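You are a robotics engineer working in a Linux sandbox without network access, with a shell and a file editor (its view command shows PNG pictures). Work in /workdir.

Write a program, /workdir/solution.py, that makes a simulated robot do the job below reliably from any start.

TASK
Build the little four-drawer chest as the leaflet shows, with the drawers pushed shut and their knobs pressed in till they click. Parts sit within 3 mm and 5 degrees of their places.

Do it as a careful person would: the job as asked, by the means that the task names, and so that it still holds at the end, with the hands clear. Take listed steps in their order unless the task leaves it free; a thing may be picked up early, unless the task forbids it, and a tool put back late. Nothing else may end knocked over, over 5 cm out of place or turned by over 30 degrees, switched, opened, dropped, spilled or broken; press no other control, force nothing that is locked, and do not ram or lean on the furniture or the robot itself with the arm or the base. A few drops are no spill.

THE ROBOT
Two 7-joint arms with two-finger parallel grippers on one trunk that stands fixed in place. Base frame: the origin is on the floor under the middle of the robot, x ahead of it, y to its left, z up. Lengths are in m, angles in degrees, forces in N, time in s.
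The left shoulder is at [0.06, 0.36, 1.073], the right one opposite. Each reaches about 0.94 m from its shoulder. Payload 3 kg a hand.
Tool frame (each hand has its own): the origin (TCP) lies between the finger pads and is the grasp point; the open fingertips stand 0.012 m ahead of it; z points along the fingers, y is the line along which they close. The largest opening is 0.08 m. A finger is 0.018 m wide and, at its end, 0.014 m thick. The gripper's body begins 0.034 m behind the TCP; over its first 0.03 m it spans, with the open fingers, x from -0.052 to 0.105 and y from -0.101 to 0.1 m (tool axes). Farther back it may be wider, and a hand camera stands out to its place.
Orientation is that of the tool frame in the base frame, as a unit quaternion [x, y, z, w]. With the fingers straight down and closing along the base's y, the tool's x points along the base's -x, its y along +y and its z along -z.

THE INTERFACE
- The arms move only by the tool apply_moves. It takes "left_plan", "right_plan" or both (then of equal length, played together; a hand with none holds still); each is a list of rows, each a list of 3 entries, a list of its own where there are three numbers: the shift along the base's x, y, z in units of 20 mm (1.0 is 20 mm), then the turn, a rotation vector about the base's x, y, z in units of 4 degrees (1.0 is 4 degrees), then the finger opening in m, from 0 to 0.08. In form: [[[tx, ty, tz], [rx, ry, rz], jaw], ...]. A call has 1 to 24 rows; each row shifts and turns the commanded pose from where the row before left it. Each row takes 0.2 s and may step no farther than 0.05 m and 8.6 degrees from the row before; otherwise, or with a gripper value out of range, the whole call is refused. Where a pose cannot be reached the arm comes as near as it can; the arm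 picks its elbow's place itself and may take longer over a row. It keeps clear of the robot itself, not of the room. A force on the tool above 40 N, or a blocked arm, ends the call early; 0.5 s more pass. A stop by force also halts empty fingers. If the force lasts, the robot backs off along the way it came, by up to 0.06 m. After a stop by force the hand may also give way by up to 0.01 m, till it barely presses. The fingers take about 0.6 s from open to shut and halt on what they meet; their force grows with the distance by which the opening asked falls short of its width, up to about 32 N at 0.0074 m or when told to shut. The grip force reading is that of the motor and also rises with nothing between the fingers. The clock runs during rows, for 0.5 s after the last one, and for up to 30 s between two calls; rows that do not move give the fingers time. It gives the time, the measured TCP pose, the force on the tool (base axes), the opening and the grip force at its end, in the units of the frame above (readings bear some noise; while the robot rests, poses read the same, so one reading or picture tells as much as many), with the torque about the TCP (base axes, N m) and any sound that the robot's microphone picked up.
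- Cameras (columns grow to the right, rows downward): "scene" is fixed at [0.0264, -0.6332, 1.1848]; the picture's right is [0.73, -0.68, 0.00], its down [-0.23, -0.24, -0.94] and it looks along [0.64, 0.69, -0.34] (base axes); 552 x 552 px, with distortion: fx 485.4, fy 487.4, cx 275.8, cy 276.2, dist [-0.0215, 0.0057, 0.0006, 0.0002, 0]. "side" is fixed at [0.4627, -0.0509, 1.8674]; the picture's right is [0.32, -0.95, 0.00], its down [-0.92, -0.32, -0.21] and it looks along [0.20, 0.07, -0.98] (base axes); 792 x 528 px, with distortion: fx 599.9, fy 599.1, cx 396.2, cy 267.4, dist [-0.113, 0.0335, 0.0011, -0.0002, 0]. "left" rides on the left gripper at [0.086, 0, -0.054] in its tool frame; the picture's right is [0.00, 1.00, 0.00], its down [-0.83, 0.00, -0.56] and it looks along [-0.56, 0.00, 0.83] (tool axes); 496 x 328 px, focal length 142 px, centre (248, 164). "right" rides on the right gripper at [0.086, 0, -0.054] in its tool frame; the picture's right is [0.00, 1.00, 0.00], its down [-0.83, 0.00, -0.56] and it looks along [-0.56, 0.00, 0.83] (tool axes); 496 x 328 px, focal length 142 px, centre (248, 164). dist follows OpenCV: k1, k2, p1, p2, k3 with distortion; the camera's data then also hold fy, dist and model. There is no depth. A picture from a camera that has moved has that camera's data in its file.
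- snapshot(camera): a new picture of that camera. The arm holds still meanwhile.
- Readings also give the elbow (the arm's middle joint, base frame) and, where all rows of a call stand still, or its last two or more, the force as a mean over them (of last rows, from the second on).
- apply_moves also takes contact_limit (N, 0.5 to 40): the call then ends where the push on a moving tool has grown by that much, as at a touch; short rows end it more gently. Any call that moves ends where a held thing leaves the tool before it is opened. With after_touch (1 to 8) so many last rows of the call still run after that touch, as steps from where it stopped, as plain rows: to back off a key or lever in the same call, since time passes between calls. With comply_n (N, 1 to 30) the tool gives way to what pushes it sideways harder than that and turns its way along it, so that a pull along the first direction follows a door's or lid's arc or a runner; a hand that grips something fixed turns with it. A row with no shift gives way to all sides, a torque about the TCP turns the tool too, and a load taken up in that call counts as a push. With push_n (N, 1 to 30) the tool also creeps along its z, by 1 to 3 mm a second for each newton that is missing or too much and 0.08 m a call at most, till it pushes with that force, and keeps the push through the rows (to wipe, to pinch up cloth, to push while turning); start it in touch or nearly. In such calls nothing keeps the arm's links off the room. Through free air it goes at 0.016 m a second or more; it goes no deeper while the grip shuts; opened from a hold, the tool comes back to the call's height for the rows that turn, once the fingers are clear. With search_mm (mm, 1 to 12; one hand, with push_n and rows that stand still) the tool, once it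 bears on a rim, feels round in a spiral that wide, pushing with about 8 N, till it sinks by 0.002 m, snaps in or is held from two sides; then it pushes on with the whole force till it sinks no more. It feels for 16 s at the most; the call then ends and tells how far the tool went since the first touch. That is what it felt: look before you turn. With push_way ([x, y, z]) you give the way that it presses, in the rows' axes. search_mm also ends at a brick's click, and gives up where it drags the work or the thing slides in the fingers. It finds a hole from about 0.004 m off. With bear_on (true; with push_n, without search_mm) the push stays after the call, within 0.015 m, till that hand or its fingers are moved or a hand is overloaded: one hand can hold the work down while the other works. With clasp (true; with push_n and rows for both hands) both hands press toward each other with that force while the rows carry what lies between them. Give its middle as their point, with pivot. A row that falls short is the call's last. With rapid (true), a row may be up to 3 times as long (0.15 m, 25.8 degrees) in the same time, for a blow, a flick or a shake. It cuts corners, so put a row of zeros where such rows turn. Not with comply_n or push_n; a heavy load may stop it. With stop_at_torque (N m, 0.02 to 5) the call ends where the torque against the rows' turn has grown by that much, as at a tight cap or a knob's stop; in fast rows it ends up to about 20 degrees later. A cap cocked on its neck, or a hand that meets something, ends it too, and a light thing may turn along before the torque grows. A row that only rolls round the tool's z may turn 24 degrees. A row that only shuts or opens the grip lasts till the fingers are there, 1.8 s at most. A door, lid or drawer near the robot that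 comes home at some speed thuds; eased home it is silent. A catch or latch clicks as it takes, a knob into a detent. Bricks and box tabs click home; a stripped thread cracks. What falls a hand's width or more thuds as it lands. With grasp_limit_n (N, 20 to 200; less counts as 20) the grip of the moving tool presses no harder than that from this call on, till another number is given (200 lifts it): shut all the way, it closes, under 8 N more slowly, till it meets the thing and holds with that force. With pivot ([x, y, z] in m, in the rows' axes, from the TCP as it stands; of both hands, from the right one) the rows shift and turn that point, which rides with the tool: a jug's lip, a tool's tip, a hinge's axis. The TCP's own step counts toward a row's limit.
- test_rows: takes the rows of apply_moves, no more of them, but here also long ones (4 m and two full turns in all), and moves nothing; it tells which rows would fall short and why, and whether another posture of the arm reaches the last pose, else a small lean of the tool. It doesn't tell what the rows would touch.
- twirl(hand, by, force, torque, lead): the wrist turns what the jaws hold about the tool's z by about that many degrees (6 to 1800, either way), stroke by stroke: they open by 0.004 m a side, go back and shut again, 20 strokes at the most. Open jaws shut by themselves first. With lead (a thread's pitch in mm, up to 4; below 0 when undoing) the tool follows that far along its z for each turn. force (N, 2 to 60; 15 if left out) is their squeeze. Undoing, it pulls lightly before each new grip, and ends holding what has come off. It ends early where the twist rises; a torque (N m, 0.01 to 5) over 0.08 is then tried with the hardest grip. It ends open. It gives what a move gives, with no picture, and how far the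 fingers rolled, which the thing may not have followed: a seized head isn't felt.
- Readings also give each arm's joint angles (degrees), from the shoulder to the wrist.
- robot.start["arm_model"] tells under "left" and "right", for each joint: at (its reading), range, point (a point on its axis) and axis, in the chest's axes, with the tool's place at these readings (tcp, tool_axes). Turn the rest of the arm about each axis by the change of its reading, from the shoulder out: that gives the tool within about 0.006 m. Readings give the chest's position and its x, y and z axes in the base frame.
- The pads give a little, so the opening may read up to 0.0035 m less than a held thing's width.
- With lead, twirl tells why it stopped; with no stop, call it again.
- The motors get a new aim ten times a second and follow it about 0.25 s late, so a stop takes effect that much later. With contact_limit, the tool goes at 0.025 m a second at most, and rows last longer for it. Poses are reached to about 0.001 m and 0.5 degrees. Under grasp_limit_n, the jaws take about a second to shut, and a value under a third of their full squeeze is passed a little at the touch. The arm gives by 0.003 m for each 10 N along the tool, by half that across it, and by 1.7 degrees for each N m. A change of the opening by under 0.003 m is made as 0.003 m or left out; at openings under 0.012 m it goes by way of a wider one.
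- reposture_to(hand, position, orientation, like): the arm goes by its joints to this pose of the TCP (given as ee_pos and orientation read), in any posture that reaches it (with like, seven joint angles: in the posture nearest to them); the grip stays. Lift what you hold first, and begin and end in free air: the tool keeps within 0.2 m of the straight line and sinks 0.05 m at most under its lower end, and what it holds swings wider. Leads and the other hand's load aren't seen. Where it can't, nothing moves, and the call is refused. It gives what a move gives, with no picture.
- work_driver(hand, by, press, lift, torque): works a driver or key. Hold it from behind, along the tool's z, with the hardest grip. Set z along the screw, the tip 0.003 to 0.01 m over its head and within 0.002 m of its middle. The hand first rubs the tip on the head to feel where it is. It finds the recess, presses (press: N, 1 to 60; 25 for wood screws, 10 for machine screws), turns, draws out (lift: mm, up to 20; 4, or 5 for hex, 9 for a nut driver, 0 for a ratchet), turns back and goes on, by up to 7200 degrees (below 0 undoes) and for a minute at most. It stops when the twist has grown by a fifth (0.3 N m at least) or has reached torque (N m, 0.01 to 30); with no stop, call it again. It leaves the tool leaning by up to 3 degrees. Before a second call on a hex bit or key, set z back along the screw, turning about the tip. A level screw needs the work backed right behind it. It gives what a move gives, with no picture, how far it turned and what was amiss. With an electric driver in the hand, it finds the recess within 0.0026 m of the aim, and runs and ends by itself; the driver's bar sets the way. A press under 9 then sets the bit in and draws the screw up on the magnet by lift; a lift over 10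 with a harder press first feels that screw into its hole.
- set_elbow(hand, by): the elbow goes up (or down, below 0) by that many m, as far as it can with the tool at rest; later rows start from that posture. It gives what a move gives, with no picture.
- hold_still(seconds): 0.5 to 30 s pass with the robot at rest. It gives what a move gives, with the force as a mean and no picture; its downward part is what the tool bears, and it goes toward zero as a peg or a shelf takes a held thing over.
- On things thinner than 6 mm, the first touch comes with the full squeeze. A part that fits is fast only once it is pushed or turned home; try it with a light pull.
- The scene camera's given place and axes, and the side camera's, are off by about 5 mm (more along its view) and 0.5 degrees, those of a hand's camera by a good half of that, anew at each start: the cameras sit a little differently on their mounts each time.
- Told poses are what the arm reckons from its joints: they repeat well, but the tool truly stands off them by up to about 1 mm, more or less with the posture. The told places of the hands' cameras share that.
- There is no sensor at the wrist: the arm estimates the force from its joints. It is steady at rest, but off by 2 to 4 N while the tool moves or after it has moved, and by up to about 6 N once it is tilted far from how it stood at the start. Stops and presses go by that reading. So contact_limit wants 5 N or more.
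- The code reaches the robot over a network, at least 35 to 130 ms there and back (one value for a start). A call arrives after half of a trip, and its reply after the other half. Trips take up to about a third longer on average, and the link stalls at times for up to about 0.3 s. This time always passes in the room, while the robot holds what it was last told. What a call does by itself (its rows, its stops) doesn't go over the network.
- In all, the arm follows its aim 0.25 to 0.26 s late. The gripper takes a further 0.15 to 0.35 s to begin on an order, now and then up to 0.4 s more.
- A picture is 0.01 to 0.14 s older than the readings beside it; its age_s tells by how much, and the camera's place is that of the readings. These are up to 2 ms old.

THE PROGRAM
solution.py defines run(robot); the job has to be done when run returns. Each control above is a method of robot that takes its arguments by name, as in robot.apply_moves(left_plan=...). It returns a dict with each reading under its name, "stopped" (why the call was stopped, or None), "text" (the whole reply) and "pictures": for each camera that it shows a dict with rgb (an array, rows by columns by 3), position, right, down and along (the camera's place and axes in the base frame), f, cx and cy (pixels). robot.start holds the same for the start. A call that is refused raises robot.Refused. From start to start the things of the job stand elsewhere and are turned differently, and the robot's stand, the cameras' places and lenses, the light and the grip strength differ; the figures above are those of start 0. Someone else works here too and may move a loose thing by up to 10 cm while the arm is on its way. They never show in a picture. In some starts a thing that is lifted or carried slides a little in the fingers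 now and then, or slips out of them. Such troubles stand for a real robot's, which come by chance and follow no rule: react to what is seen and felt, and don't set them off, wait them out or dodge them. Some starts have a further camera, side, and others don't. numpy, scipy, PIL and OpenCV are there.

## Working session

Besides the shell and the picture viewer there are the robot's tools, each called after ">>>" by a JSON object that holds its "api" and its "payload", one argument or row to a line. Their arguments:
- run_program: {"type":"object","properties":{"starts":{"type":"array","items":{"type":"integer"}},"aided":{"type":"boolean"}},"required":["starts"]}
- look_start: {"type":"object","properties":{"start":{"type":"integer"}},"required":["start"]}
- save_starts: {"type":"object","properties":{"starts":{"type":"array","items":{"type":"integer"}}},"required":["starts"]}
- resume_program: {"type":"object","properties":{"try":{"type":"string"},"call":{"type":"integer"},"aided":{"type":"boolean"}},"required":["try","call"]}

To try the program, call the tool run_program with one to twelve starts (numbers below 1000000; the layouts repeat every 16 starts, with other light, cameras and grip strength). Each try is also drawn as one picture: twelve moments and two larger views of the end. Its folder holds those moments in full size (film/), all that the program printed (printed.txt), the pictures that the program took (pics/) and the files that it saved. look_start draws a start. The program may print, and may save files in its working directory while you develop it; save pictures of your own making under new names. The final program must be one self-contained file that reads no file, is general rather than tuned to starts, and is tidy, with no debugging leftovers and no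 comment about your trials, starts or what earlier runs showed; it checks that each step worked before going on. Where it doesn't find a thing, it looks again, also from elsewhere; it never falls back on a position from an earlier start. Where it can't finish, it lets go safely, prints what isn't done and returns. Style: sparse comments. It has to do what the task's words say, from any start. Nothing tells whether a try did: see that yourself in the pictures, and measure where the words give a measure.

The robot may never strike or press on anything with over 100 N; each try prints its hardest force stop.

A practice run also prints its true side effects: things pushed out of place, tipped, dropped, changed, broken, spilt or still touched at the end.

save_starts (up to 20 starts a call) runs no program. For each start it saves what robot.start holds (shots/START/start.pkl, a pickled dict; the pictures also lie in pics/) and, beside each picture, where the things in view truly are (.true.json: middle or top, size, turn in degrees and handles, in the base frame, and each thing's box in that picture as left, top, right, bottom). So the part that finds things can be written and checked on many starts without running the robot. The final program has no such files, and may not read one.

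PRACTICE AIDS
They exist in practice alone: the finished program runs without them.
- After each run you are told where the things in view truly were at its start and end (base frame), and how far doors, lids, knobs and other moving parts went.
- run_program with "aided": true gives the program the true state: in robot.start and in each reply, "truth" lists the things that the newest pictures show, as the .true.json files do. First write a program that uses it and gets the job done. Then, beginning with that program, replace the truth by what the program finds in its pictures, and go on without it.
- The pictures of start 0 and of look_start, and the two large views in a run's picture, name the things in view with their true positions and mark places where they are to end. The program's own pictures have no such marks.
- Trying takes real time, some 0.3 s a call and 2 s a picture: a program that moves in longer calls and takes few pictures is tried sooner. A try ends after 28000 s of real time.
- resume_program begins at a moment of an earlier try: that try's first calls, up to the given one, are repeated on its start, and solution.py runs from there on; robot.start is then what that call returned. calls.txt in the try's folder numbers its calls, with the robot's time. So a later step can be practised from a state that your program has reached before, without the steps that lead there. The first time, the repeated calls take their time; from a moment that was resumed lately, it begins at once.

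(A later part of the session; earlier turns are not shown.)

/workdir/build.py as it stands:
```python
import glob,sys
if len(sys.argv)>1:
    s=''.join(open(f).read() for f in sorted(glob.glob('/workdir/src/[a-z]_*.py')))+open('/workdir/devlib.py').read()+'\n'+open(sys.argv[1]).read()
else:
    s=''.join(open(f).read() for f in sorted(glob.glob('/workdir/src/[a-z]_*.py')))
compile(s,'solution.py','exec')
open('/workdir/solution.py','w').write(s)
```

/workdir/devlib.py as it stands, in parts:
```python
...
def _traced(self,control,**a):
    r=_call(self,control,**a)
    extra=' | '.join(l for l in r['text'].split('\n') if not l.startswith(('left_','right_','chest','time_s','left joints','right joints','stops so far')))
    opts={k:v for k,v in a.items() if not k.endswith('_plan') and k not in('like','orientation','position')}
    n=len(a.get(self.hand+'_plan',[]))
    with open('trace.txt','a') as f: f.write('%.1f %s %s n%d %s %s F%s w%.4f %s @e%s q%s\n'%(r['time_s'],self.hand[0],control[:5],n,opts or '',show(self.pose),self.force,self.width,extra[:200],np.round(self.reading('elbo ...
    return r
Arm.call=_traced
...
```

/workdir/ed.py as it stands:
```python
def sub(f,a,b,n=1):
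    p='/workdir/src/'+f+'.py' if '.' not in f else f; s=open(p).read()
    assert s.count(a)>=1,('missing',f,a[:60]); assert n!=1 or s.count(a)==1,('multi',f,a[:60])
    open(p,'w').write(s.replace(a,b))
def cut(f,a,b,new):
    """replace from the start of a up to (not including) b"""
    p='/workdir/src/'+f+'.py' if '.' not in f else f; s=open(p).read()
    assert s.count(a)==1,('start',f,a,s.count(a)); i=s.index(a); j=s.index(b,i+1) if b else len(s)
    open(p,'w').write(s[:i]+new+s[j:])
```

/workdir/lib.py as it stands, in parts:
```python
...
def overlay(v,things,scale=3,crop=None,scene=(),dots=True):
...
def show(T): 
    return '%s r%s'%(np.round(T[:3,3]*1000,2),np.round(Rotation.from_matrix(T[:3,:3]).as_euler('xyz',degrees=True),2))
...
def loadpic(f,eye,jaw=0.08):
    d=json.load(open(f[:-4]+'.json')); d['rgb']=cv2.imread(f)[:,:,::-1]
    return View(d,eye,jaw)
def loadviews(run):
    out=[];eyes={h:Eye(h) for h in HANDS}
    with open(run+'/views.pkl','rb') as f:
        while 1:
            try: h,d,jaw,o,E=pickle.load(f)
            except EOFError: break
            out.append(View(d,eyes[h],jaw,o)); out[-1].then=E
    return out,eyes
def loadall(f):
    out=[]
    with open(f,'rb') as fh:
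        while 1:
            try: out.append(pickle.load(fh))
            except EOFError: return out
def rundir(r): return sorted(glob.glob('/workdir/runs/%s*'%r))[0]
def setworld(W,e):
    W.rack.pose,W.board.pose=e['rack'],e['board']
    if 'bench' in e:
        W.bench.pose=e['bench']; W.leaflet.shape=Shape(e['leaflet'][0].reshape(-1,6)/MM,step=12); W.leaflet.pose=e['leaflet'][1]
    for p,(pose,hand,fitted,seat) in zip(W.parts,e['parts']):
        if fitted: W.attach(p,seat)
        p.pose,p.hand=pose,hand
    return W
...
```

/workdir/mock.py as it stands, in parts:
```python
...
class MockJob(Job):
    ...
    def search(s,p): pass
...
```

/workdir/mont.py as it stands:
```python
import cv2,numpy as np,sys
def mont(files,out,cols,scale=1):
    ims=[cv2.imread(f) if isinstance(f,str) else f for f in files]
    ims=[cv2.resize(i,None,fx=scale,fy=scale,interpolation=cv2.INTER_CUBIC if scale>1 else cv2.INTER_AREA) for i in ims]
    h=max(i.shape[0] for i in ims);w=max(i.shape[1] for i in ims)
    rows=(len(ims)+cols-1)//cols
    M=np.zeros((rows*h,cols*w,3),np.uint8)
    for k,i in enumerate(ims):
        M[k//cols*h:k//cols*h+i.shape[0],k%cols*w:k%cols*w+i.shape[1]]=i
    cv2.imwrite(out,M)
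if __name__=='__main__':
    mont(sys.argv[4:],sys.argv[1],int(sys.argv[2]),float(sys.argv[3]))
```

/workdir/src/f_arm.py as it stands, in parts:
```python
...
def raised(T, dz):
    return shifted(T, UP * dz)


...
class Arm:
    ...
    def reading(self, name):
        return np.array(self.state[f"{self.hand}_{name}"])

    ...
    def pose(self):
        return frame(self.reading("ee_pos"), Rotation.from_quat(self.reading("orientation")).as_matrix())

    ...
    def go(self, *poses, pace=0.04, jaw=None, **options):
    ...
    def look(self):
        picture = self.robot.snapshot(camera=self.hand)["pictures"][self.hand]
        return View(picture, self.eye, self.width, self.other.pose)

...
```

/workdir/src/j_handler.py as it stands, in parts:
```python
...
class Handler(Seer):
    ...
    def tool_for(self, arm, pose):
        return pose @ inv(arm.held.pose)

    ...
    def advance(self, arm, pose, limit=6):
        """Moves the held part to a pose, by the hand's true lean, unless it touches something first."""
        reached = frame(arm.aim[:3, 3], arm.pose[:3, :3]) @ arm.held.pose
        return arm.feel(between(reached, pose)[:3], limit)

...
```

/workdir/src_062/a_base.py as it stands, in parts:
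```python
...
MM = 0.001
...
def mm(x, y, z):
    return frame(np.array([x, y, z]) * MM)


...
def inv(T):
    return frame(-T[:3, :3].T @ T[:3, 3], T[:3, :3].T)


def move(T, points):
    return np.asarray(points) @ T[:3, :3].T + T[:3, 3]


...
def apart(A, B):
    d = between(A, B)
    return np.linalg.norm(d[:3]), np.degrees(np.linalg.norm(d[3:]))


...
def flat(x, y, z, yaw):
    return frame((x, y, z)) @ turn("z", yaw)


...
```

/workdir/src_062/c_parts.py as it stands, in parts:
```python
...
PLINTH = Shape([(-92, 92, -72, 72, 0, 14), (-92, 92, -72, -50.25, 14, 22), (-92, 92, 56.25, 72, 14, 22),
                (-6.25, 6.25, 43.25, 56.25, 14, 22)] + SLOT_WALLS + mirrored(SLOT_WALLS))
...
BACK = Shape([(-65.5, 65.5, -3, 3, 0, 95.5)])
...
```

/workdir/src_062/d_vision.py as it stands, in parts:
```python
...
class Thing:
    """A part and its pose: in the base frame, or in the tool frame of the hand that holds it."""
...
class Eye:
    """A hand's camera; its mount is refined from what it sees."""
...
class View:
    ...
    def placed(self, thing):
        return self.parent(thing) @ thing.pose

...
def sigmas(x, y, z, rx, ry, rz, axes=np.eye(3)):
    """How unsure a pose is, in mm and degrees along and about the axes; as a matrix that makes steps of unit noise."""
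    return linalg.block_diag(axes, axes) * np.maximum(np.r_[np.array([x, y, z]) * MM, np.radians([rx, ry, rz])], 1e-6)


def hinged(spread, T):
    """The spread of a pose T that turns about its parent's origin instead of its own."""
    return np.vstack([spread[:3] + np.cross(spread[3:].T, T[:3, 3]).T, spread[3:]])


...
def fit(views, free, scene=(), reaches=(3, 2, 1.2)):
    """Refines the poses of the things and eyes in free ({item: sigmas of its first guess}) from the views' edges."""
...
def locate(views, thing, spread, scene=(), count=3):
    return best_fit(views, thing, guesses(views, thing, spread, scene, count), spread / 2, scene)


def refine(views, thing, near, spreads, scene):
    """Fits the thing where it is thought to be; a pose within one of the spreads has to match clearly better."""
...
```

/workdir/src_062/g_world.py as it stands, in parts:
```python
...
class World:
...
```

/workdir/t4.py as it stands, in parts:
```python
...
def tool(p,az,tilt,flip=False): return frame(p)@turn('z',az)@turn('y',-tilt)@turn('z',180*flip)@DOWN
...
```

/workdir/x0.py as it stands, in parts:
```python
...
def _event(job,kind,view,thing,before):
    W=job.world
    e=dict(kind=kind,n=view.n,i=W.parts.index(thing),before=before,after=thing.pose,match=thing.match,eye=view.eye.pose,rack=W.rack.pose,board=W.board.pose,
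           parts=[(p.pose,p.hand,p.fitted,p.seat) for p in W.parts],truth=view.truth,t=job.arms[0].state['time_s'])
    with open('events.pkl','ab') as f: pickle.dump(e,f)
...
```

```bash
cd /workdir; python3 tv.py 069_start92 325 520 | cut -c1-125 | head -70
```

```text
#H v5 back m0.85 off [-0.1 0 -0.8] r[0 -0.1 -0] T[0.4 -0.5 1.5]
#S v5 plinth m0.83 [675.9 -32.1 739.4] r[-91.8] T[0.1 -0.9 0.6]
#H v6 back m0.87 off [-0.1 0 -0.8] r[-0 -0.1 0] T[0.5 -0.6 1]
#S v6 plinth m0.84 [675.6 -32.2 739.4] r[-91.8] T[0.4 -0.8 0.6]
336.0 l n2 {cl: 6} [723.3 -6 948.9] r[-179.9 -0.1 88.3] F[-1 1.9 0.6] w059 
337.8 l n6 {cl: 6} [723.9 -5.3 925.4] r[180 0.3 88.4] F[-0.2 2.9 4.1] w059 
#H v7 back m0.71 off [-6.2 0.1 -0.8] r[-0 -0.1 -0.1] T[-0.4 -13.8 9]
340.9 l n16 {cl: 9} [724.2 -5.5 883] r[179.9 1.2 88.1] F[0.7 1.7 2.7] w059 TOUCH11
# TROUBLE the back does not go into its seat
#H v8 back m0.46 off [-4.9 -0.1 -0.2] r[-0 -0.4 0] T[21.3 0 26.4]
350.5 l n1 [621.6 111.2 896] r[-180 -0.2 179.8] F[0.3 -0.1 0.1] w059 
353.9 l n14 {cl: 5} [621.1 109.8 837.3] r[-180 -0.2 179.8] F[1 1 1.3] w059 TOUCH14
#S v9 back m0.69 [669.5 111.2 747.8] r[-0.3] T[33.5 -1.2 8.5]
375.6 r n12 [675.7 -32.6 898.7] r[179.9 9.9 -119.8] F[-2.9 -0.5 0.4] w799 
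378.8 r set_e n0 {hand: right, by: 0.25} [675.7 -32.4 898.7] r[180 10 -119.8] F[-3.4 -0.6 0.6] w799 right hand out of reach, 
# TROUBLE the back is not where it was
#S v14 back m0.40 [669.5 111.2 747.8] r[-0.3] T[33.5 -1.2 8.5]
#S v23 back m0.86 [708.2 110.5 755.1] r[-0.3 -6.8 -0.2] T[0.5 -0.8 1.5]
#S v24 back m0.82 [708.2 110.5 755.1] r[-0.3 -6.8 -0.3] T[0.5 -0.8 1.4]
448.1 l n9 {cl: 6} [664.6 111.7 838.4] r[-179.9 6.8 179.8] F[0.6 1.3 1.8] w222 
#H v25 back m0.80 off [-0.5 0.1 -0.3] r[0 -0.1 -0] T[0.1 -0.6 1.1]
#S v25 plinth m0.78 [677.4 -36.9 738.9] r[-93.3] T[-0.4 -1.1 1.1]
#H v26 back m0.90 off [-0.5 0 -0.3] r[-0 -0.1 0] T[0.2 -0.5 1.3]
#S v26 plinth m0.71 [677.5 -37.1 739] r[-93.4] T[-0.5 -0.9 1]
460.9 l n2 {cl: 6} [727 0.1 948.2] r[-180 -0.2 86.7] F[-1.5 0.9 -0.9] w059 
462.0 l n5 {cl: 6} [727.3 0.3 944.2] r[-180 -0.2 86.7] F[-0.8 1.2 0.2] w059 TOUCH3
462.8 l n1 [727.4 0.5 953.7] r[-180 -0.2 86.7] F[-1.1 1 -1.2] w059 
463.8 l n2 {cl: 6} [727.1 0.7 946.9] r[-180 -0.2 86.7] F[-0.5 0.1 0.8] w059 
464.9 l n5 {cl: 6} [727.2 0.3 943.7] r[-180 -0.2 86.7] F[-0.5 -1.3 1.4] w059 TOUCH3
465.7 l n1 [726.9 0.5 954.1] r[-180 -0.2 86.7] F[1.6 -0.2 0.3] w059 
466.7 l n2 {cl: 6} [726.8 -1.7 947.1] r[-180 -0.2 86.7] F[1.5 0.7 1.5] w059 
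467.8 l n5 {cl: 6} [726.8 -1.7 943.4] r[-180 -0.2 86.7] F[0.4 0.3 1.8] w059 TOUCH3
468.6 l n1 [726.8 -1.6 953.4] r[-180 -0.2 86.7] F[-0.1 1.4 -0.3] w059 
469.6 l n2 {cl: 6} [728.6 -0.6 946] r[-180 -0.2 86.7] F[-0.7 1.7 0.8] w059 
470.9 l n5 {cl: 6} [728.6 -1.1 943] r[-180 -0.2 86.7] F[0.3 1.6 0] w059 TOUCH3
471.6 l n1 [728.8 -0.7 952.3] r[-180 -0.2 86.7] F[-0.9 1.3 -0.9] w059 
472.6 l n2 {cl: 6} [725.8 -0.7 946.8] r[-180 -0.2 86.7] F[-0.6 1.5 -0.7] w059 
473.8 l n5 {cl: 6} [726.2 -0.7 942.6] r[-180 -0.2 86.7] F[-1.1 1.4 0.3] w059 TOUCH3
474.6 l n1 [726.1 -0.4 952.9] r[-180 -0.2 86.7] F[0.3 1.5 -1.6] w059 
475.6 l n2 {cl: 6} [727.1 2.6 945.4] r[-180 -0.2 86.7] F[0.6 1.2 -0.8] w059 
476.7 l n5 {cl: 6} [727.4 2.7 942.9] r[-180 -0.2 86.7] F[0.4 1.4 0] w059 TOUCH3
477.5 l n1 [727 3.1 953.1] r[-180 -0.2 86.7] F[0 -0.1 -1.2] w059 
478.5 l n2 {cl: 6} [726.5 -4 945.2] r[-179.9 -0.2 86.7] F[0.7 0.2 0.6] w059 
479.6 l n5 {cl: 6} [726.4 -3.8 942.2] r[-180 -0.2 86.7] F[0.3 -0.1 1.1] w059 TOUCH3
480.4 l n1 [726.3 -3.3 951.5] r[-180 -0.2 86.7] F[0.8 -0.1 -0.5] w059 
481.6 l n3 {cl: 6} [727 3.7 944.6] r[-180 -0.2 86.7] F[0.8 0.6 1] w059 
482.7 l n5 {cl: 6} [727.1 3.5 942.8] r[-180 -0.2 86.7] F[0.2 0.8 0.9] w059 TOUCH3
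483.5 l n1 [726.9 3.9 952] r[-180 -0.2 86.7] F[-0.1 0.7 -0.2] w059 
484.7 l n3 {cl: 6} [726.6 -4.9 945.5] r[-180 -0.2 86.7] F[-0.6 0.8 0.5] w059 
485.8 l n5 {cl: 6} [726.3 -4.9 941.8] r[-180 -0.2 86.7] F[-0.5 -0.7 1.4] w059 TOUCH3
# TROUBLE the back does not go into its seat
#H v27 back m0.64 off [5.6 0.3 -0.2] r[0 -0.1 -0] T[-9 -0.6 -2.3]
493.9 l n1 [658 110.8 897.4] r[-179.7 6.9 179.9] F[0.5 1 -0.9] w059 
497.1 l n14 {cl: 5} [658.6 110.5 843.3] r[-179.7 6.8 -180] F[-0.5 0.3 0.7] w059 TOUCH13
#S v28 back m0.49 [708.2 111.2 755.1] r[-0.3 -6.8 0.2] T[-10.5 -1.4 0.4]
514.3 r n13 [677.4 -36.5 898.6] r[-179.7 10.1 -179.7] F[-1 -0.2 -1] w799 
515.8 r set_e n0 {hand: right, by: 0.25} [677.3 -36.4 898.6] r[-180 10 -179.8] F[-1.5 -0.6 1.3] w799 right hand out of reach,
```

```bash
cd /workdir; cat > g15.py <<'E'
"""held back: match at the estimate and near the truth"""
from lib import *
import sys
def cases(run):
    d=rundir(run); views,eyes=loadviews(d)
    for e in loadall(d+'/events.pkl'):
        if e['kind']=='held' and e['i']==4 and e['truth']:
            v=views[e['n']]; v.eye.pose=e['eye']; W=setworld(World(),e); b=W.panels[3]
            t=next((t for t in e['truth'] if t['name']=='back panel'),None)
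            if t: yield v,W,b,e,t
if __name__=='__main__':
  ims=[]
  for run,ns in (('069_start92',(6,7,8,27)),('043_start58',None),('044_start39',None)):
    C=[c for c in cases(run) if ns is None or c[3]['n'] in ns]
    for v,W,b,e,t in C if ns else C[-1:]:
        b.pose=e['after']; print(run,e['n'],'m%.2f'%e['match'],np.round((np.array(t['centre'])-move(v.placed(b),BACK.middle))*1e3,1),t['tilt'])
        ims.append(overlay(v,[b],3,(208,288,40,270),W.scene))
  cv2.imwrite('/tmp/a.png',np.hstack(ims))
E
python3 g15.py
```

```text
069_start92 6 m0.87 [ 0.5 -0.6  1. ] 0
069_start92 7 m0.71 [ -0.4 -13.8   9. ] 11
069_start92 8 m0.46 [21.3  0.  26.4] 33
069_start92 27 m0.64 [-9.  -0.6 -2.3] 2
043_start58 75 m0.85 [-0.6 -2.  -4.3] 1
044_start39 45 m0.96 [-0.3 -1.5 -5.4] 1
```

View /tmp/a.png

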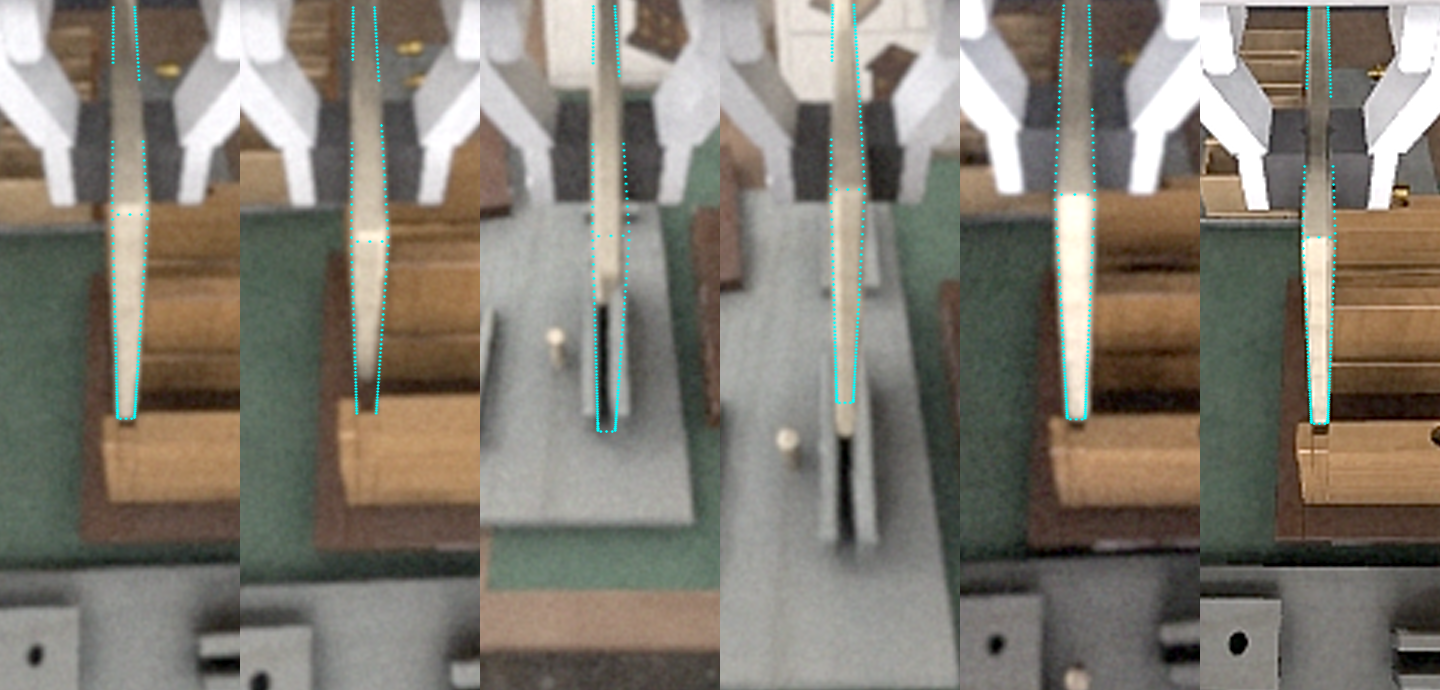

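```bash
cd /workdir; cat > g16.py <<'E'
"""lean of the side panels when the back goes in"""
from lib import *
out=[]
for d in sorted(glob.glob('runs/0[4-6]*')):
    try: ev=loadall(d+'/events.pkl')
    except Exception: continue
    e=next((e for e in ev if e['kind']=='held' and e['i']==4 and e['truth']),None)
    if not e: continue
    g={t['name']:t for t in e['truth']}
    if not all(k in g for k in ('left side panel','right side panel','chest plinth')): continue
    P=flat(*g['chest plinth']['centre'],g['chest plinth']['yaw'])
    l,r=(move(inv(P),g[k]['centre'])[0]*1e3 for k in ('left side panel','right side panel'))
    out.append('%s %.0f/%d %.0f/%d'%(d[5:8]+d[14:],l+64.3,g['left side panel']['tilt'],64.3-r,g['right side panel']['tilt']))
print(' | '.join(out))
d=rundir('062_start85'); fs=sorted((f for f in glob.glob(d+'/pics/*.png') if 'left' in f[-9:] or 'right' in f[-9:]),key=lambda f:int(f.split('/')[-1].split('_')[0]))
eye=Eye('left'); V=[loadpic(fs[n],eye,j) for n,j in ((41,.032),(47,.032),(51,.006),(54,.006),(46,.012),(32,.032))]
W=World(); C=Thing('c',PLINTH,flat(0.676,0.110,0.74,-90)); locate(V[:4],C,sigmas(9,9,2,0,0,3))
ps=[Thing(p.name,p.shape,C.pose@p.seat) for p in W.panels[:3]]
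for _ in range(2): fit(V[1:4],{C:sigmas(2,2,2,0,0,1),eye:sigmas(2,2,2,.5,.5,.5)}|{p:hinged(sigmas(1,1,2,.3,2,.3),np.eye(4)) if 0 else sigmas(1,1,2,2,.3,.3) for p in ps},[C]+ps)
for p,q in zip(ps,W.panels): print(p.name,'m%.2f'%p.match,show(inv(C.pose@q.seat)@p.pose),np.round(move(inv(C.pose@q.seat)@p.pose,(0,44,.104)*np.array([1,MM,1]))*1e3,1))
cv2.imwrite('/tmp/a.png',np.hstack([overlay(v,ps+[C],3,(130,370,20,230)) for v in V[1:4:2]]))
E
python3 g16.py
```

```text
04033 -1/0 0/0 | 04042 0/0 0/0 | 04044 -0/0 0/0 | 04334 0/0 0/0 | 04343 0/0 0/0 | 04349 -1/0 -0/0 | 04358 -1/0 0/0 | 04437 0/0 0/0 | 04439 0/0 0/0 | 04446 0/0 0/0 | 04465 -0/0 -0/0 | 04548 -1/0 0/0 | 04551 0/0 0/0 | 04552 -1/0 0/0 | 04562 -1/0 0/0 | 04655 0/0 0/0 | 04656 0/0 0/0 | 04657 -1/0 0/0 | 04661 0/0 0/0 | 05166 0/0 0/0 | 05167 -1/0 0/0 | 05168 -1/0 0/0 | 05169 0/0 0/0 | 05170 0/0 -1/0 | 05172 0/0 0/0 | 06067 0/0 -1/0 | 06068 -1/0 0/0 | 06069 0/0 0/0 | 06070 0/0 0/0 | 06073 -1/0 0/0 | 06074 0/0 0/0 | 06175 0/0 0/0 | 06176 0/0 -1/0 | 06177 -1/0 0/0 | 06178 -1/0 0/0 | 06179 0/0 0/0 | 06383 0/0 -1/0 | 06384 0/0 0/0 | 06385 0/0 0/0 | 06387 0/0 0/0 | 06790 0/0 0/0 | 06791 0/0 0/0 | 06792 0/0 0/0 | 06992 0/0 0/0
left side panel m0.87 [ 0.1  -0.38  0.24] r[ 0.01 -0.21 -0.25] [ -0.1  43.6 104.2]
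right side panel m0.75 [-0.84 -0.98  0.25] r[ 0.13  0.85 -0.24] [  0.9  42.8 104.3]
middle panel m0.94 [ 0.01 -0.46  0.49] r[-0.16 -0.11 -0.15] [ -0.1  43.8 104.4]
```

View /tmp/a.png

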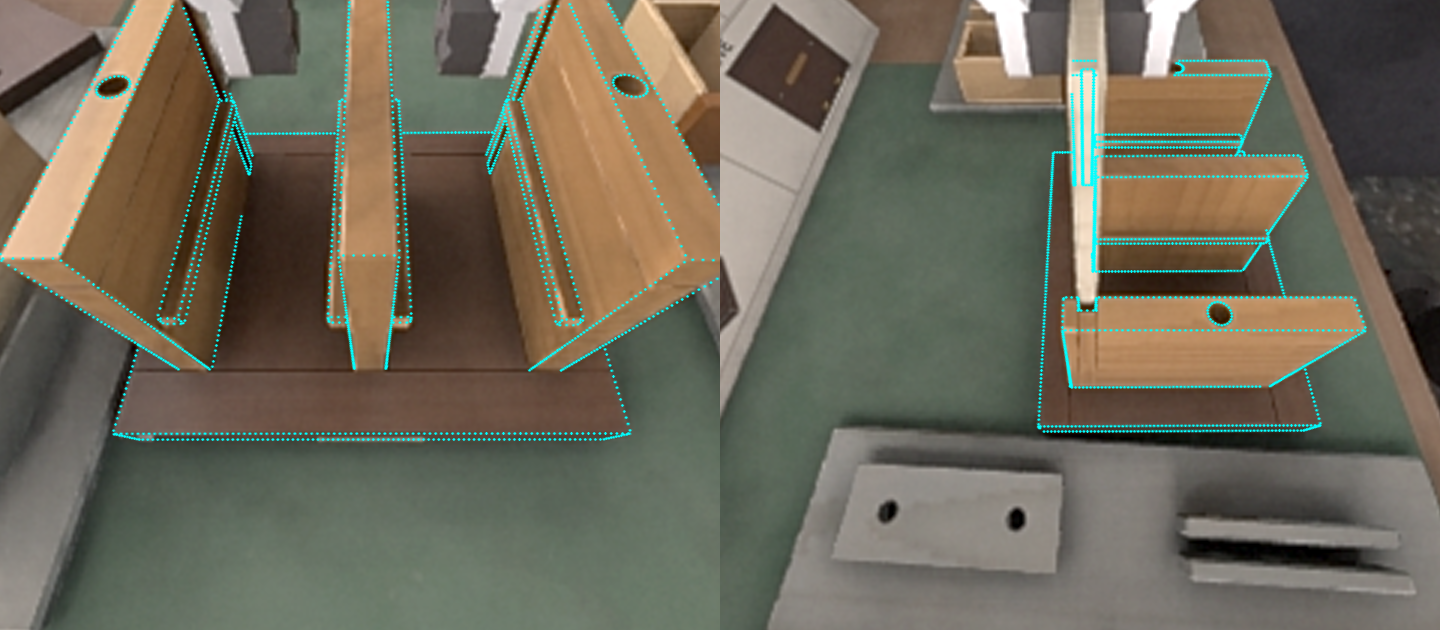

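```bash
cd /workdir; cat > g17.py <<'E'
import glob,re,numpy as np,sys
def vec(s): return np.array([float(x) for x in s.split()])
F=lambda l: vec(re.search(r' F\[(.*?)\]',l).group(1))
out=[]
for f in sorted(glob.glob('runs/0[4-9]*/trace.txt')):
    L=open(f).read().split('\n')
    i=next((i for i,l in enumerate(L) if l.startswith('# held') and 'back' in l),None)
    if i is None: continue
    H=[]
    while 'contact_limit' not in L[i]:
        if L[i].startswith('# held'): H=L[i]
        i+=1
    off=vec(re.search(r'off \[(.*?)\]',H).group(1)); sw=vec(re.search(r' r\[(.*?)\]',H).group(1))[1]
    out.append('%s %.1f>%.1f'%(f[5:8]+f[14:16],F(L[i])[2],F(L[i+1])[2])+(' off %s sw %.1f %s'%(off[[0,2]],sw,H[H.index('TRUE'):]) if np.abs(off).max()>2 or abs(sw)>1 else ''))
print(' | '.join(out))
E
python3 g17.py
```

```text
04033 1.6>0.7 | 04042 0.4>1.7 | 04044 0.5>0.8 | 04334 -1.1>-0.4 | 04343 2.2>2.6 | 04349 3.5>1.5 | 04358 -0.1>-1.2 off [-2.6  4.2] sw -0.6 TRUE[-0.6 -2.  -4.3] | 04437 0.7>1.0 | 04439 0.1>-0.2 | 04446 -0.2>0.9 off [-6.6 -3.2] sw 0.5 TRUE[ 0.4 -0.4 -1.7] | 04465 -0.4>0.4 off [2.1 1.2] sw -3.0 TRUE[-0.1 -1.5 -0.7] | 04548 2.0>-1.2 | 04551 2.6>2.0 | 04552 0.4>-1.2 | 04562 0.9>0.3 | 04655 1.4>2.4 | 04656 0.3>0.4 off [-7.  -0.6] sw 0.5 TRUE[-0.8  0.4  1. ] | 04657 1.5>0.4 | 04661 0.0>0.4 | 05166 -0.8>1.5 | 05167 0.7>0.1 | 05168 -0.8>-1.2 | 05169 0.1>0.4 | 05170 0.1>-0.1 | 05172 2.0>2.9 | 06067 0.6>0.2 | 06068 -0.5>-0.5 off [1.8 1.9] sw -2.8 TRUE[-0.2  5.6 -1. ] | 06069 1.0>0.4 | 06070 -0.4>-0.9 | 06073 -0.7>-0.7 | 06074 0.2>0.7 | 06175 -0.9>-2.5 | 06176 1.8>2.8 | 06177 -0.2>-0.6 | 06178 -0.2>-0.7 | 06179 -1.1>-0.2 | 06383 1.1>-0.3 | 06384 0.8>1.2 | 06385 0.2>-0.2 | 06387 -0.5>-1.5 | 06790 -1.0>-2.2 | 06791 1.7>-0.3 | 06792 0.1>-0.9 | 06992 0.6>4.1
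```

```bash
cd /workdir; python3 - <<'E'
from ed import *
sub('devlib.py',"@e%s q%s\\n'","@e%s q%s M%s\\n'")
sub('devlib.py',"np.round(np.degrees(self.joints)).astype(int).tolist()))","np.round(np.degrees(self.joints)).astype(int).tolist(),np.round(self.reading('torque'),2).tolist()))")
E
cat > h1.py <<'E'
def _ig2(self,arm,seat):
    b=arm.held; goal=self.world.chest.pose@seat
    def st(tag):
        v=arm.look(); t=[t for t in v.truth if t['name']=='back panel'][0]
        print(tag,np.round(arm.force,1),np.round(arm.reading('torque')@arm.pose[:3,:3],2),t['tilt'],np.round(arm.pose[2,3]*1e3))
    for dx in (0,1,-1,1.8,2.6,4):
        print('dx',dx)
        g=goal@mm(dx*np.sign((inv(goal)@arm.pose)[0,3])*-1,0,0)
        self.advance(arm,raised(g,0.099)); st(' above')
        for s in (0.090,0.084,0.078):
            self.advance(arm,raised(g,s)); st(' in')
        arm.go(self.tool_for(arm,raised(g,0.106)),pace=0.006)
        if [t for t in arm.look().truth if t['name']=='back panel'][0]['tilt']>2: break
    raise SystemError
Handler.into_grooves=_ig2
E
python3 xr.py 067_start92 7 h1.py 7
```

```text
067_start92 call 235 fit_back
```

>>> {"api": "resume_program", "payload": {
  "try": "067_start92",
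  "call": 235,
  "aided": true
}}

```text
start 92: the program ran to its end; ended at 377 s after 84 calls; force stops 0; side effects: cc back is still touched; picture: runs/070_start92/film.png
truly, at the start (base frame, m): chest plinth middle [0.754, -0.084, 0.751], turned -177.0 degrees; left side panel middle [0.638, 0.312, 0.801], turned -90.0 degrees; right side panel middle [0.638, 0.188, 0.801], turned -90.0 degrees; middle panel middle [0.635, 0.25, 0.801], turned -90.0 degrees; back panel middle [0.65, 0.11, 0.797], turned 0.0 degrees; dowel middle [0.838, 0.051, 0.755], turned -35.0 degrees; chest top middle [0.83, 0.247, 0.768], turned 11.0 degrees; small drawer middle [0.782, -0.221, 0.771], turned -90.0 degrees; small drawer middle [0.782, -0.294, 0.771], turned -90.0 degrees; small drawer middle [0.782, -0.367, 0.771], turned -90.0 degrees; small drawer middle [0.782, -0.44, 0.771], turned -90.0 degrees; drawer knob middle [0.656, -0.22, 0.758], turned -90.0 degrees; drawer knob middle [0.656, -0.293, 0.758], turned -90.0 degrees; drawer knob middle [0.656, -0.366, 0.758], turned -90.0 degrees; drawer knob middle [0.656, -0.439, 0.758], turned -90.0 degrees; panel rack middle [0.72, 0.215, 0.758], turned -90.0 degrees
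truly, at the end (base frame, m): chest plinth middle [0.676, -0.033, 0.751], turned -92.0 degrees; left side panel middle [0.681, 0.031, 0.806], turned -91.0 degrees; right side panel middle [0.677, -0.097, 0.806], turned -92.0 degrees; middle panel middle [0.672, -0.032, 0.806], turned -92.0 degrees; back panel middle [0.724, -0.043, 0.921], turned -92.0 degrees; dowel middle [0.592, -0.21, 0.755], turned -35.0 degrees; dowel middle [0.644, 0.134, 0.764], turned -6.0 degrees; chest top middle [0.83, 0.247, 0.768], turned 11.0 degrees; small drawer middle [0.782, -0.221, 0.771], turned -90.0 degrees; small drawer middle [0.782, -0.294, 0.771], turned -90.0 degrees; small drawer middle [0.782, -0.367, 0.771], turned -90.0 degrees; small drawer middle [0.782, -0.44, 0.771], turned -90.0 degrees; drawer knob middle [0.656, -0.22, 0.758], turned -90.0 degrees; drawer knob middle [0.656, -0.293, 0.758], turned -90.0 degrees; drawer knob middle [0.656, -0.366, 0.758], turned -90.0 degrees; drawer knob middle [0.656, -0.439, 0.758], turned -90.0 degrees
dx 0
 above [-0.2  1.4  0.2] [-0.11 -0.03 -0.02] 0 946.0
 in [0.6 1.7 0.7] [-0.07 -0.05 -0.07] 0 937.0
 in [1.7 1.2 1. ] [ 0.12 -0.14 -0.12] 0 932.0
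 in [1.1 1.2 0.3] [-0.07 -0.18 -0.09] 0 925.0
dx 1
 above [-0.2 -0.1 -0.9] [-0.02  0.05 -0.07] 0 947.0
 in [-0.9  0.8 -0.2] [-0.08 -0.14 -0.08] 0 937.0
 in [-1.5  1.3  0. ] [-0.09 -0.07 -0.06] 0 931.0
 in [-0.5  0.9  1.4] [-0.04  0.1  -0.12] 0 925.0
dx -1
 above [-0.5  1.4  0.6] [-0.05 -0.05 -0.2 ] 0 947.0
 in [-1.   0.9  0.4] [-0.13  0.13 -0.1 ] 0 937.0
 in [-0.6  0.9  0.8] [-0.23  0.08 -0.04] 0 932.0
 in [ 0.2  0.3 -0.1] [-0.01  0.14 -0.03] 0 925.0
dx 1.8
 above [0.1 1.5 0.9] [-0.17 -0.14  0.06] 0 946.0
 in [-0.1  2.1  0.4] [-0.12 -0.18  0.23] 0 937.0
 in [-0.6  0.9  0.7] [-0.19 -0.07  0.04] 0 931.0
 in [-0.1  1.1  1.4] [ 0.04 -0.08 -0.08] 0 925.0
dx 2.6
 above [1.2 0.4 2.2] [ 0.19  0.08 -0.06] 0 946.0
 in [ 1.9 -0.7  1.5] [0.07 0.28 0.04] 1 937.0
 in [ 1.2 -0.5  0.3] [-0.06  0.22 -0.11] 1 931.0
 in [ 1.  -0.1 -0.6] [-0.01  0.07 -0.09] 1 925.0
dx 4
 above [ 0.3  2.6 -0.6] [-0.17 -0.31  0.  ] 1 948.0
 in [0.1 2.2 3.5] [-0.14 -0.49 -0.17] 3 939.0
 in [0.6 1.  2.4] [-0.12 -0.38 -0.28] 7 931.0
 in [0.3 2.6 4. ] [ 0.05 -0.48 -0.11] 10 926.0
```

```bash
cd /workdir; cat > g18.py <<'E'
from g15 import *
def variant(k,v,b,scene):
    near=hinged(sigmas(1.2,.3,1.2,.3,[.8,.3,.3,.2][k],.3),b.gripped)
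    wide=[hinged(sigmas(x,0,z,0,s,0),b.gripped) for x,z,s in [((2,2,7),(9,9,2)),((9,9,0),),((0,0,40),(9,9,0)),((0,0,40),(9,9,0))][k]]
    b.pose=b.gripped
    if refine([v],b,near,wide,scene)<0.4: b.pose=b.gripped
    elif apart(b.pose,b.gripped)[0]>2.5*MM: b.gripped=b.pose
res={k:[] for k in range(4)}
for d in sorted(glob.glob('runs/0[4-7]*')):
    try: C=list(cases(d[5:]))
    except Exception: continue
    if not C: continue
    n0=C[0][3]['n']; G=[c for i,c in enumerate(C) if c[3]['n']==n0+i]
    if d[5:8]=='069': G=C[:4]
    if d[5:8]=='070': continue
    line=[]
    for k in range(4):
        g=G[0][3]['before']; errs=[]
        for v,W,b,e,t in G:
            v.eye.pose=e['eye']; b.gripped=g; variant(k,v,b,W.scene); g=b.gripped
            P=v.placed(b); err=(np.array(t['centre'])-move(P,BACK.middle))@v.tool[:3,:3]*1e3; tilt=np.degrees(np.arccos(P[2,2]))
            errs.append((err[0],err[2],tilt,t['tilt'],b.match))
        res[k].append(errs[-1]); line.append(errs)
    if any(np.abs(l[-1][:2]).max()>2.3 for l in line) or d[5:8]=='069':
        for j in range(len(G)) if d[5:8]=='069' else [-1]: print(d[5:8]+d[14:],' | '.join('x%.1f z%.1f t%.0f/%d m%.2f'%l[j] for l in line))
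for k in res: print(k,np.sqrt(np.mean(np.array(res[k][:-1])[:,:2]**2,0)).round(2))
E
export OMP_NUM_THREADS=1; timeout 550 python3 g18.py
```

```text
04358 x-2.0 z4.3 tnan/1 m0.85 | x-1.2 z2.7 t0/1 m0.84 | x-1.2 z2.7 t0/1 m0.84 | x-1.2 z2.6 t0/1 m0.84
04439 x-1.5 z5.4 tnan/1 m0.96 | x0.3 z2.1 t0/1 m0.98 | x-1.4 z5.8 t1/1 m0.94 | x-1.4 z5.8 t1/1 m0.94
04446 x-0.4 z1.7 tnan/0 m1.00 | x-0.6 z2.7 tnan/0 m1.00 | x4.8 z5.2 tnan/0 m0.73 | x4.8 z5.2 tnan/0 m0.73
04551 x-0.8 z-1.3 tnan/1 m1.00 | x0.8 z-3.9 t1/1 m0.92 | x-0.9 z-0.6 tnan/1 m1.00 | x-0.9 z-0.6 tnan/1 m1.00
04552 x1.3 z-1.8 tnan/1 m1.00 | x0.8 z-0.6 t0/1 m1.00 | x4.8 z0.9 t4/1 m1.00 | x4.8 z0.9 t4/1 m1.00
04661 x-1.1 z-1.0 tnan/0 m0.92 | x-0.8 z-0.1 t0/0 m0.88 | x-3.5 z-2.4 t3/0 m0.84 | x-0.8 z-0.1 t0/0 m0.89
05166 x-1.0 z-1.5 tnan/0 m0.96 | x0.1 z-1.6 t0/0 m0.96 | x-2.7 z-5.2 t3/0 m0.94 | x0.1 z-1.6 t0/0 m0.96
06067 x1.0 z0.5 t1/0 m0.95 | x6.2 z-2.2 tnan/0 m0.98 | x3.7 z3.8 t4/0 m0.98 | x3.8 z3.8 t4/0 m0.98
06068 x5.5 z1.3 tnan/3 m0.87 | x1.6 z-0.9 t3/3 m0.98 | x1.6 z-0.9 t3/3 m0.98 | x1.7 z-0.8 t3/3 m0.98
06179 x-1.7 z0.2 tnan/1 m0.93 | x-2.3 z2.3 tnan/1 m0.99 | x-2.3 z2.3 tnan/1 m0.99 | x-2.2 z2.3 t0/1 m0.99
06383 x-0.3 z-0.2 tnan/0 m0.91 | x-1.4 z2.3 t0/0 m0.93 | x-1.4 z2.3 t0/0 m0.93 | x-1.6 z2.3 t0/0 m0.92
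06385 x0.8 z1.3 t0/1 m0.97 | x0.7 z-0.5 tnan/1 m0.97 | x3.6 z1.3 t5/1 m0.89 | x3.7 z1.4 t5/1 m0.89
06792 x-1.7 z-0.7 tnan/1 m0.87 | x-2.7 z2.4 t0/1 m0.86 | x-1.8 z-0.8 t0/1 m0.87 | x-3.6 z-1.8 t3/1 m0.91
06992 x-0.5 z-1.5 tnan/0 m0.85 | x-2.5 z2.8 tnan/0 m1.00 | x-0.5 z-1.6 tnan/0 m0.84 | x-0.5 z-1.6 tnan/0 m0.84
06992 x-0.6 z-1.0 tnan/0 m0.87 | x-2.5 z3.2 tnan/0 m0.98 | x-0.6 z-1.0 tnan/0 m0.87 | x-0.6 z-1.0 tnan/0 m0.87
06992 x-7.7 z-8.9 tnan/11 m0.76 | x-9.8 z-4.8 tnan/11 m0.75 | x-7.7 z-8.9 tnan/11 m0.76 | x-7.7 z-8.9 tnan/11 m0.76
06992 x-14.6 z-24.7 t0/33 m0.46 | x-20.9 z-20.7 tnan/33 m0.56 | x-19.9 z-23.7 tnan/33 m0.52 | x-19.9 z-23.7 tnan/33 m0.52
0 [1.23 1.45]
1 [1.32 1.32]
2 [1.74 1.88]
3 [1.69 1.71]/workdir/g18.py:21: RuntimeWarning: invalid value encountered in arccos
  P=v.placed(b); err=(np.array(t['centre'])-move(P,BACK.middle))@v.tool[:3,:3]*1e3; tilt=np.degrees(np.arccos(P[2,2]))
```

```bash
cd /workdir; sed -n '26,128p;143,154p' src/d_vision.py
```

```text
class View:
    def __init__(self, picture, eye, jaw, other_tool=None):
        self.eye, self.jaw = eye, jaw
        self.rgb = np.asarray(picture["rgb"], np.float32)
        self.rgb = self.rgb * (100 / max(self.rgb[:BODY_ROW].mean(), 20)) ** 0.5
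        axes = np.array([picture[k] for k in ("right", "down", "along")]).T
        self.tool = frame(picture["position"], Rotation.from_matrix(axes).as_matrix()) @ inv(MOUNT)
        self.tools = {hand: self.tool if hand == eye.hand else other_tool for hand in HANDS}
        self.f, self.centre = picture["f"], np.array([picture["cx"], picture["cy"]]) - 0.5
        j = jaw / 2 / MM
        finger = [(-10.5, 10.5, j, j + 16, -12, 13), (-12, 12, j + 2, j + 29, -60, -9)]
        self.fingers = np.array(finger + [(a, b, -d, -c, e, f) for a, b, c, d, e, f in finger]).reshape(-1, 3, 2) * MM

    @property
    def camera(self):
        return self.tool @ self.eye.pose

    def edge_map(self):
        return cv2.GaussianBlur(edge_map(self.rgb), (0, 0), 0.7)

    def brass(self):
        return brassiness(self.rgb)[..., 0]

    def parent(self, thing):
        return self.tools[thing.hand] if thing.hand else np.eye(4)

    def placed(self, thing):
        return self.parent(thing) @ thing.pose

    def project(self, points):
        c = move(inv(self.camera), points)
        return c[..., :2] / np.maximum(c[..., 2:], 1e-3) * self.f + self.centre

    def onto_level(self, pixels, z):
        pixels = np.atleast_2d(pixels)
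        rays = np.c_[(pixels - self.centre) / self.f, np.ones(len(pixels))] @ self.camera[:3, :3].T
        origin = self.camera[:3, 3]
        return origin + rays * (z - origin[2]) / np.minimum(rays[:, 2:], -1e-3)

    def sees(self, points, things=(), border=4):
        u, v = self.project(points).T
        seen = (u > border) & (u < self.rgb.shape[1] - 1 - border) & (v > border) & (v < BODY_ROW)
        origin = self.camera[:3, 3]
        seen[seen] = ~boxes_hide(self.fingers, self.eye.pose[:3, 3], move(inv(self.tool), points[seen]))
        for thing in things:
            if thing.pose is None or not seen.any():
                continue
            back = inv(self.placed(thing))
            eye, local = move(back, origin), move(back, points[seen])
            bounds = np.c_[thing.shape.low, thing.shape.high][None]
            hidden = boxes_hide(bounds, eye, local)
            if hidden.any():
                hidden[hidden] = thing.shape.hides(eye, local[hidden])
                seen[seen] = ~hidden
        return seen

    def sample(self, pixels, image=None):
        pixels = pixels.astype(np.float32)
        return cv2.remap(self.rgb if image is None else image, pixels[..., 0], pixels[..., 1], cv2.INTER_CUBIC,
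                         borderMode=cv2.BORDER_REPLICATE)

    def edges(self, thing, scene=(), crowd=2.0):
        """The visible edge samples of a thing: own points, pixels, pixel normals, line numbers and axes (3: none)."""
        T = self.placed(thing)
        points, tangents, outward, line = thing.shape.outline(move(inv(T), self.camera[:3, 3]))
        keep = self.sees(move(T, points + 1e-4 * outward), [thing] + [s for s in scene if s is not thing])
        points, tangents, line = points[keep], tangents[keep], line[keep]
        pixels = self.project(move(T, points))
        step = self.project(move(T, points + MM * tangents)) - pixels
        normals = unit(step)[:, ::-1] * [1, -1]
        keep = np.linalg.norm(step, axis=1) > 0.1
        if crowd and len(pixels) > 1:
            i, j = cKDTree(pixels).query_pairs(crowd + 1.5, output_type="ndarray").T
            gap = np.abs(((pixels[i] - pixels[j]) * normals[i]).sum(1))
            clash = (line[i] != line[j]) & (gap < crowd) & (np.abs((normals[i] * normals[j]).sum(1)) > 0.9)
            keep[i[clash]] = keep[j[clash]] = False
        way = np.where(np.abs(tangents).max(1) > 0.999, np.abs(tangents).argmax(1), 3)
        return points[keep], pixels[keep], normals[keep], line[keep], way[keep]

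    def find_edges(self, pixels, normals, line, reach):
        """For each sample, the offset along its normal to the likeliest picture edge, and that edge's strength."""
        offsets = np.arange(-np.ceil(reach) - 1.5, np.ceil(reach) + 1.6, 0.5)
        grid = pixels[:, None] + offsets[None, :, None] * normals[:, None]
        along = normals[:, None, ::-1] * [1, -1]
        profile = sum(self.sample(grid + s * along) for s in (-1, 0, 1)) / 3
        slope = (profile[:, 2:] - profile[:, :-2]) / (0.5 + profile.mean((1, 2), keepdims=True) / 200)
        total, count = slope.copy(), np.ones(len(slope))
        for k in (1, 2):
            same = (line[k:] == line[:-k]) & (np.linalg.norm(pixels[k:] - pixels[:-k], axis=1) < 7)
            for here, there in ((slice(k, None), slice(None, -k)), (slice(None, -k), slice(k, None))):
                total[here] += slope[there] * same[:, None, None]
                count[here] += same
        size = np.linalg.norm(total, axis=2) / count[:, None]
        before, peak, after = size[:, :-2], size[:, 1:-1], size[:, 2:]
        offsets = offsets[2:-2]
        merit = np.where((peak > before) & (peak >= after), peak ** 0.7 * np.exp(-(offsets / reach) ** 2), 0)
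        rows, best = np.arange(len(size)), merit.argmax(1)
        a, b, c = before[rows, best], peak[rows, best], after[rows, best]
        offset = offsets[best] + np.clip(0.25 * (c - a) / np.maximum(2 * b - a - c, 1e-6), -0.25, 0.25)
        return offset, np.where(merit[rows, best] > 0, b, 0)

def sigmas(x, y, z, rx, ry, rz, axes=np.eye(3)):
    """How unsure a pose is, in mm and degrees along and about the axes; as a matrix that makes steps of unit noise."""
    return linalg.block_diag(axes, axes) * np.maximum(np.r_[np.array([x, y, z]) * MM, np.radians([rx, ry, rz])], 1e-6)


def hinged(spread, T):
    """The spread of a pose T that turns about its parent's origin instead of its own."""
    return np.vstack([spread[:3] + np.cross(spread[3:].T, T[:3, 3]).T, spread[3:]])


ON_BENCH = sigmas(20, 20, 0, 0, 0, 10)
```

```bash
cd /workdir; cat > h2.py <<'E'
# saves views from the other hand, with the back at rest and swung
def _ig2(self,arm,seat):
    b=arm.held; goal=self.world.chest.pose@seat
    def st():
        for a in (arm,arm.other): _event(self,'held' if a is arm else 'across',a.look(),b,b.gripped)
    st()
    g=goal@mm(5*np.sign((inv(goal)@arm.pose)[0,3])*-1,0,0)
    self.advance(arm,raised(g,0.099)); self.advance(arm,raised(g,0.076)); st()
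    self.advance(arm,raised(g,0.05)); st(); arm.go(self.tool_for(arm,raised(g,0.116)),pace=0.006); st()
    raise SystemError
Handler.into_grooves=_ig2
E
python3 xr.py 067_start92 7 h2.py 7; python3 xr.py 067_start90; python3 xr.py 067_start91
```

```text
067_start92 call 235 fit_back
3:bring_plinth@73 4:fit_panel@127 5:fit_panel@152 6:fit_panel@186 7:fit_back@211 8:fit_dowel@240 9:fit_dowel@274 10:fit_top@331 11:fit_drawer@354 12:shut@418 13:fit_drawer@425 14:shut@450 15:fit_drawer@457 16:shut@482 17:fit_drawer@489 18:shut@553 19:fit_knob@561 20:fit_knob@587 21:fit_knob@609 22:fit_knob@631
3:bring_plinth@72 4:fit_panel@139 5:fit_panel@164 6:fit_panel@208 7:fit_back@233 8:fit_dowel@262 9:fit_dowel@302 10:fit_top@343 11:fit_drawer@367 12:shut@404 13:fit_drawer@411 14:shut@436 15:fit_drawer@443 16:shut@469 17:fit_drawer@476 18:shut@539 19:fit_knob@546 20:fit_knob@570 21:fit_knob@591 22:fit_knob@617
```

>>> {"api": "resume_program", "payload": {
  "try": "067_start92",
  "call": 235,
  "aided": true
}}

```text
start 92: the program ran to its end; ended at 344 s after 35 calls; force stops 0; side effects: cc back is still touched; picture: runs/071_start92/film.png
truly, at the start (base frame, m): chest plinth middle [0.754, -0.084, 0.751], turned -177.0 degrees; left side panel middle [0.638, 0.312, 0.801], turned -90.0 degrees; right side panel middle [0.638, 0.188, 0.801], turned -90.0 degrees; middle panel middle [0.635, 0.25, 0.801], turned -90.0 degrees; back panel middle [0.65, 0.11, 0.797], turned 0.0 degrees; dowel middle [0.838, 0.051, 0.755], turned -35.0 degrees; chest top middle [0.83, 0.247, 0.768], turned 11.0 degrees; small drawer middle [0.782, -0.221, 0.771], turned -90.0 degrees; small drawer middle [0.782, -0.294, 0.771], turned -90.0 degrees; small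 drawer middle [0.782, -0.367, 0.771], turned -90.0 degrees; small drawer middle [0.782, -0.44, 0.771], turned -90.0 degrees; drawer knob middle [0.656, -0.22, 0.758], turned -90.0 degrees; drawer knob middle [0.656, -0.293, 0.758], turned -90.0 degrees; drawer knob middle [0.656, -0.366, 0.758], turned -90.0 degrees; drawer knob middle [0.656, -0.439, 0.758], turned -90.0 degrees; panel rack middle [0.72, 0.215, 0.758], turned -90.0 degrees
truly, at the end (base frame, m): chest plinth middle [0.677, -0.034, 0.751], turned -92.0 degrees; left side panel middle [0.682, 0.03, 0.806], turned -92.0 degrees; right side panel middle [0.678, -0.098, 0.806], turned -92.0 degrees; middle panel middle [0.673, -0.034, 0.806], turned -92.0 degrees; back panel middle [0.723, -0.053, 0.945], turned -92.0 degrees; dowel middle [0.592, -0.21, 0.755], turned -35.0 degrees; dowel middle [0.644, 0.134, 0.764], turned -6.0 degrees; chest top middle [0.83, 0.247, 0.768], turned 11.0 degrees; small drawer middle [0.782, -0.221, 0.771], turned -90.0 degrees; small drawer middle [0.782, -0.294, 0.771], turned -90.0 degrees; small drawer middle [0.782, -0.367, 0.771], turned -90.0 degrees; small drawer middle [0.782, -0.44, 0.771], turned -90.0 degrees; drawer knob middle [0.656, -0.22, 0.758], turned -90.0 degrees; drawer knob middle [0.656, -0.293, 0.758], turned -90.0 degrees; drawer knob middle [0.656, -0.366, 0.758], turned -90.0 degrees; drawer knob middle [0.656, -0.439, 0.758], turned -90.0 degrees
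```

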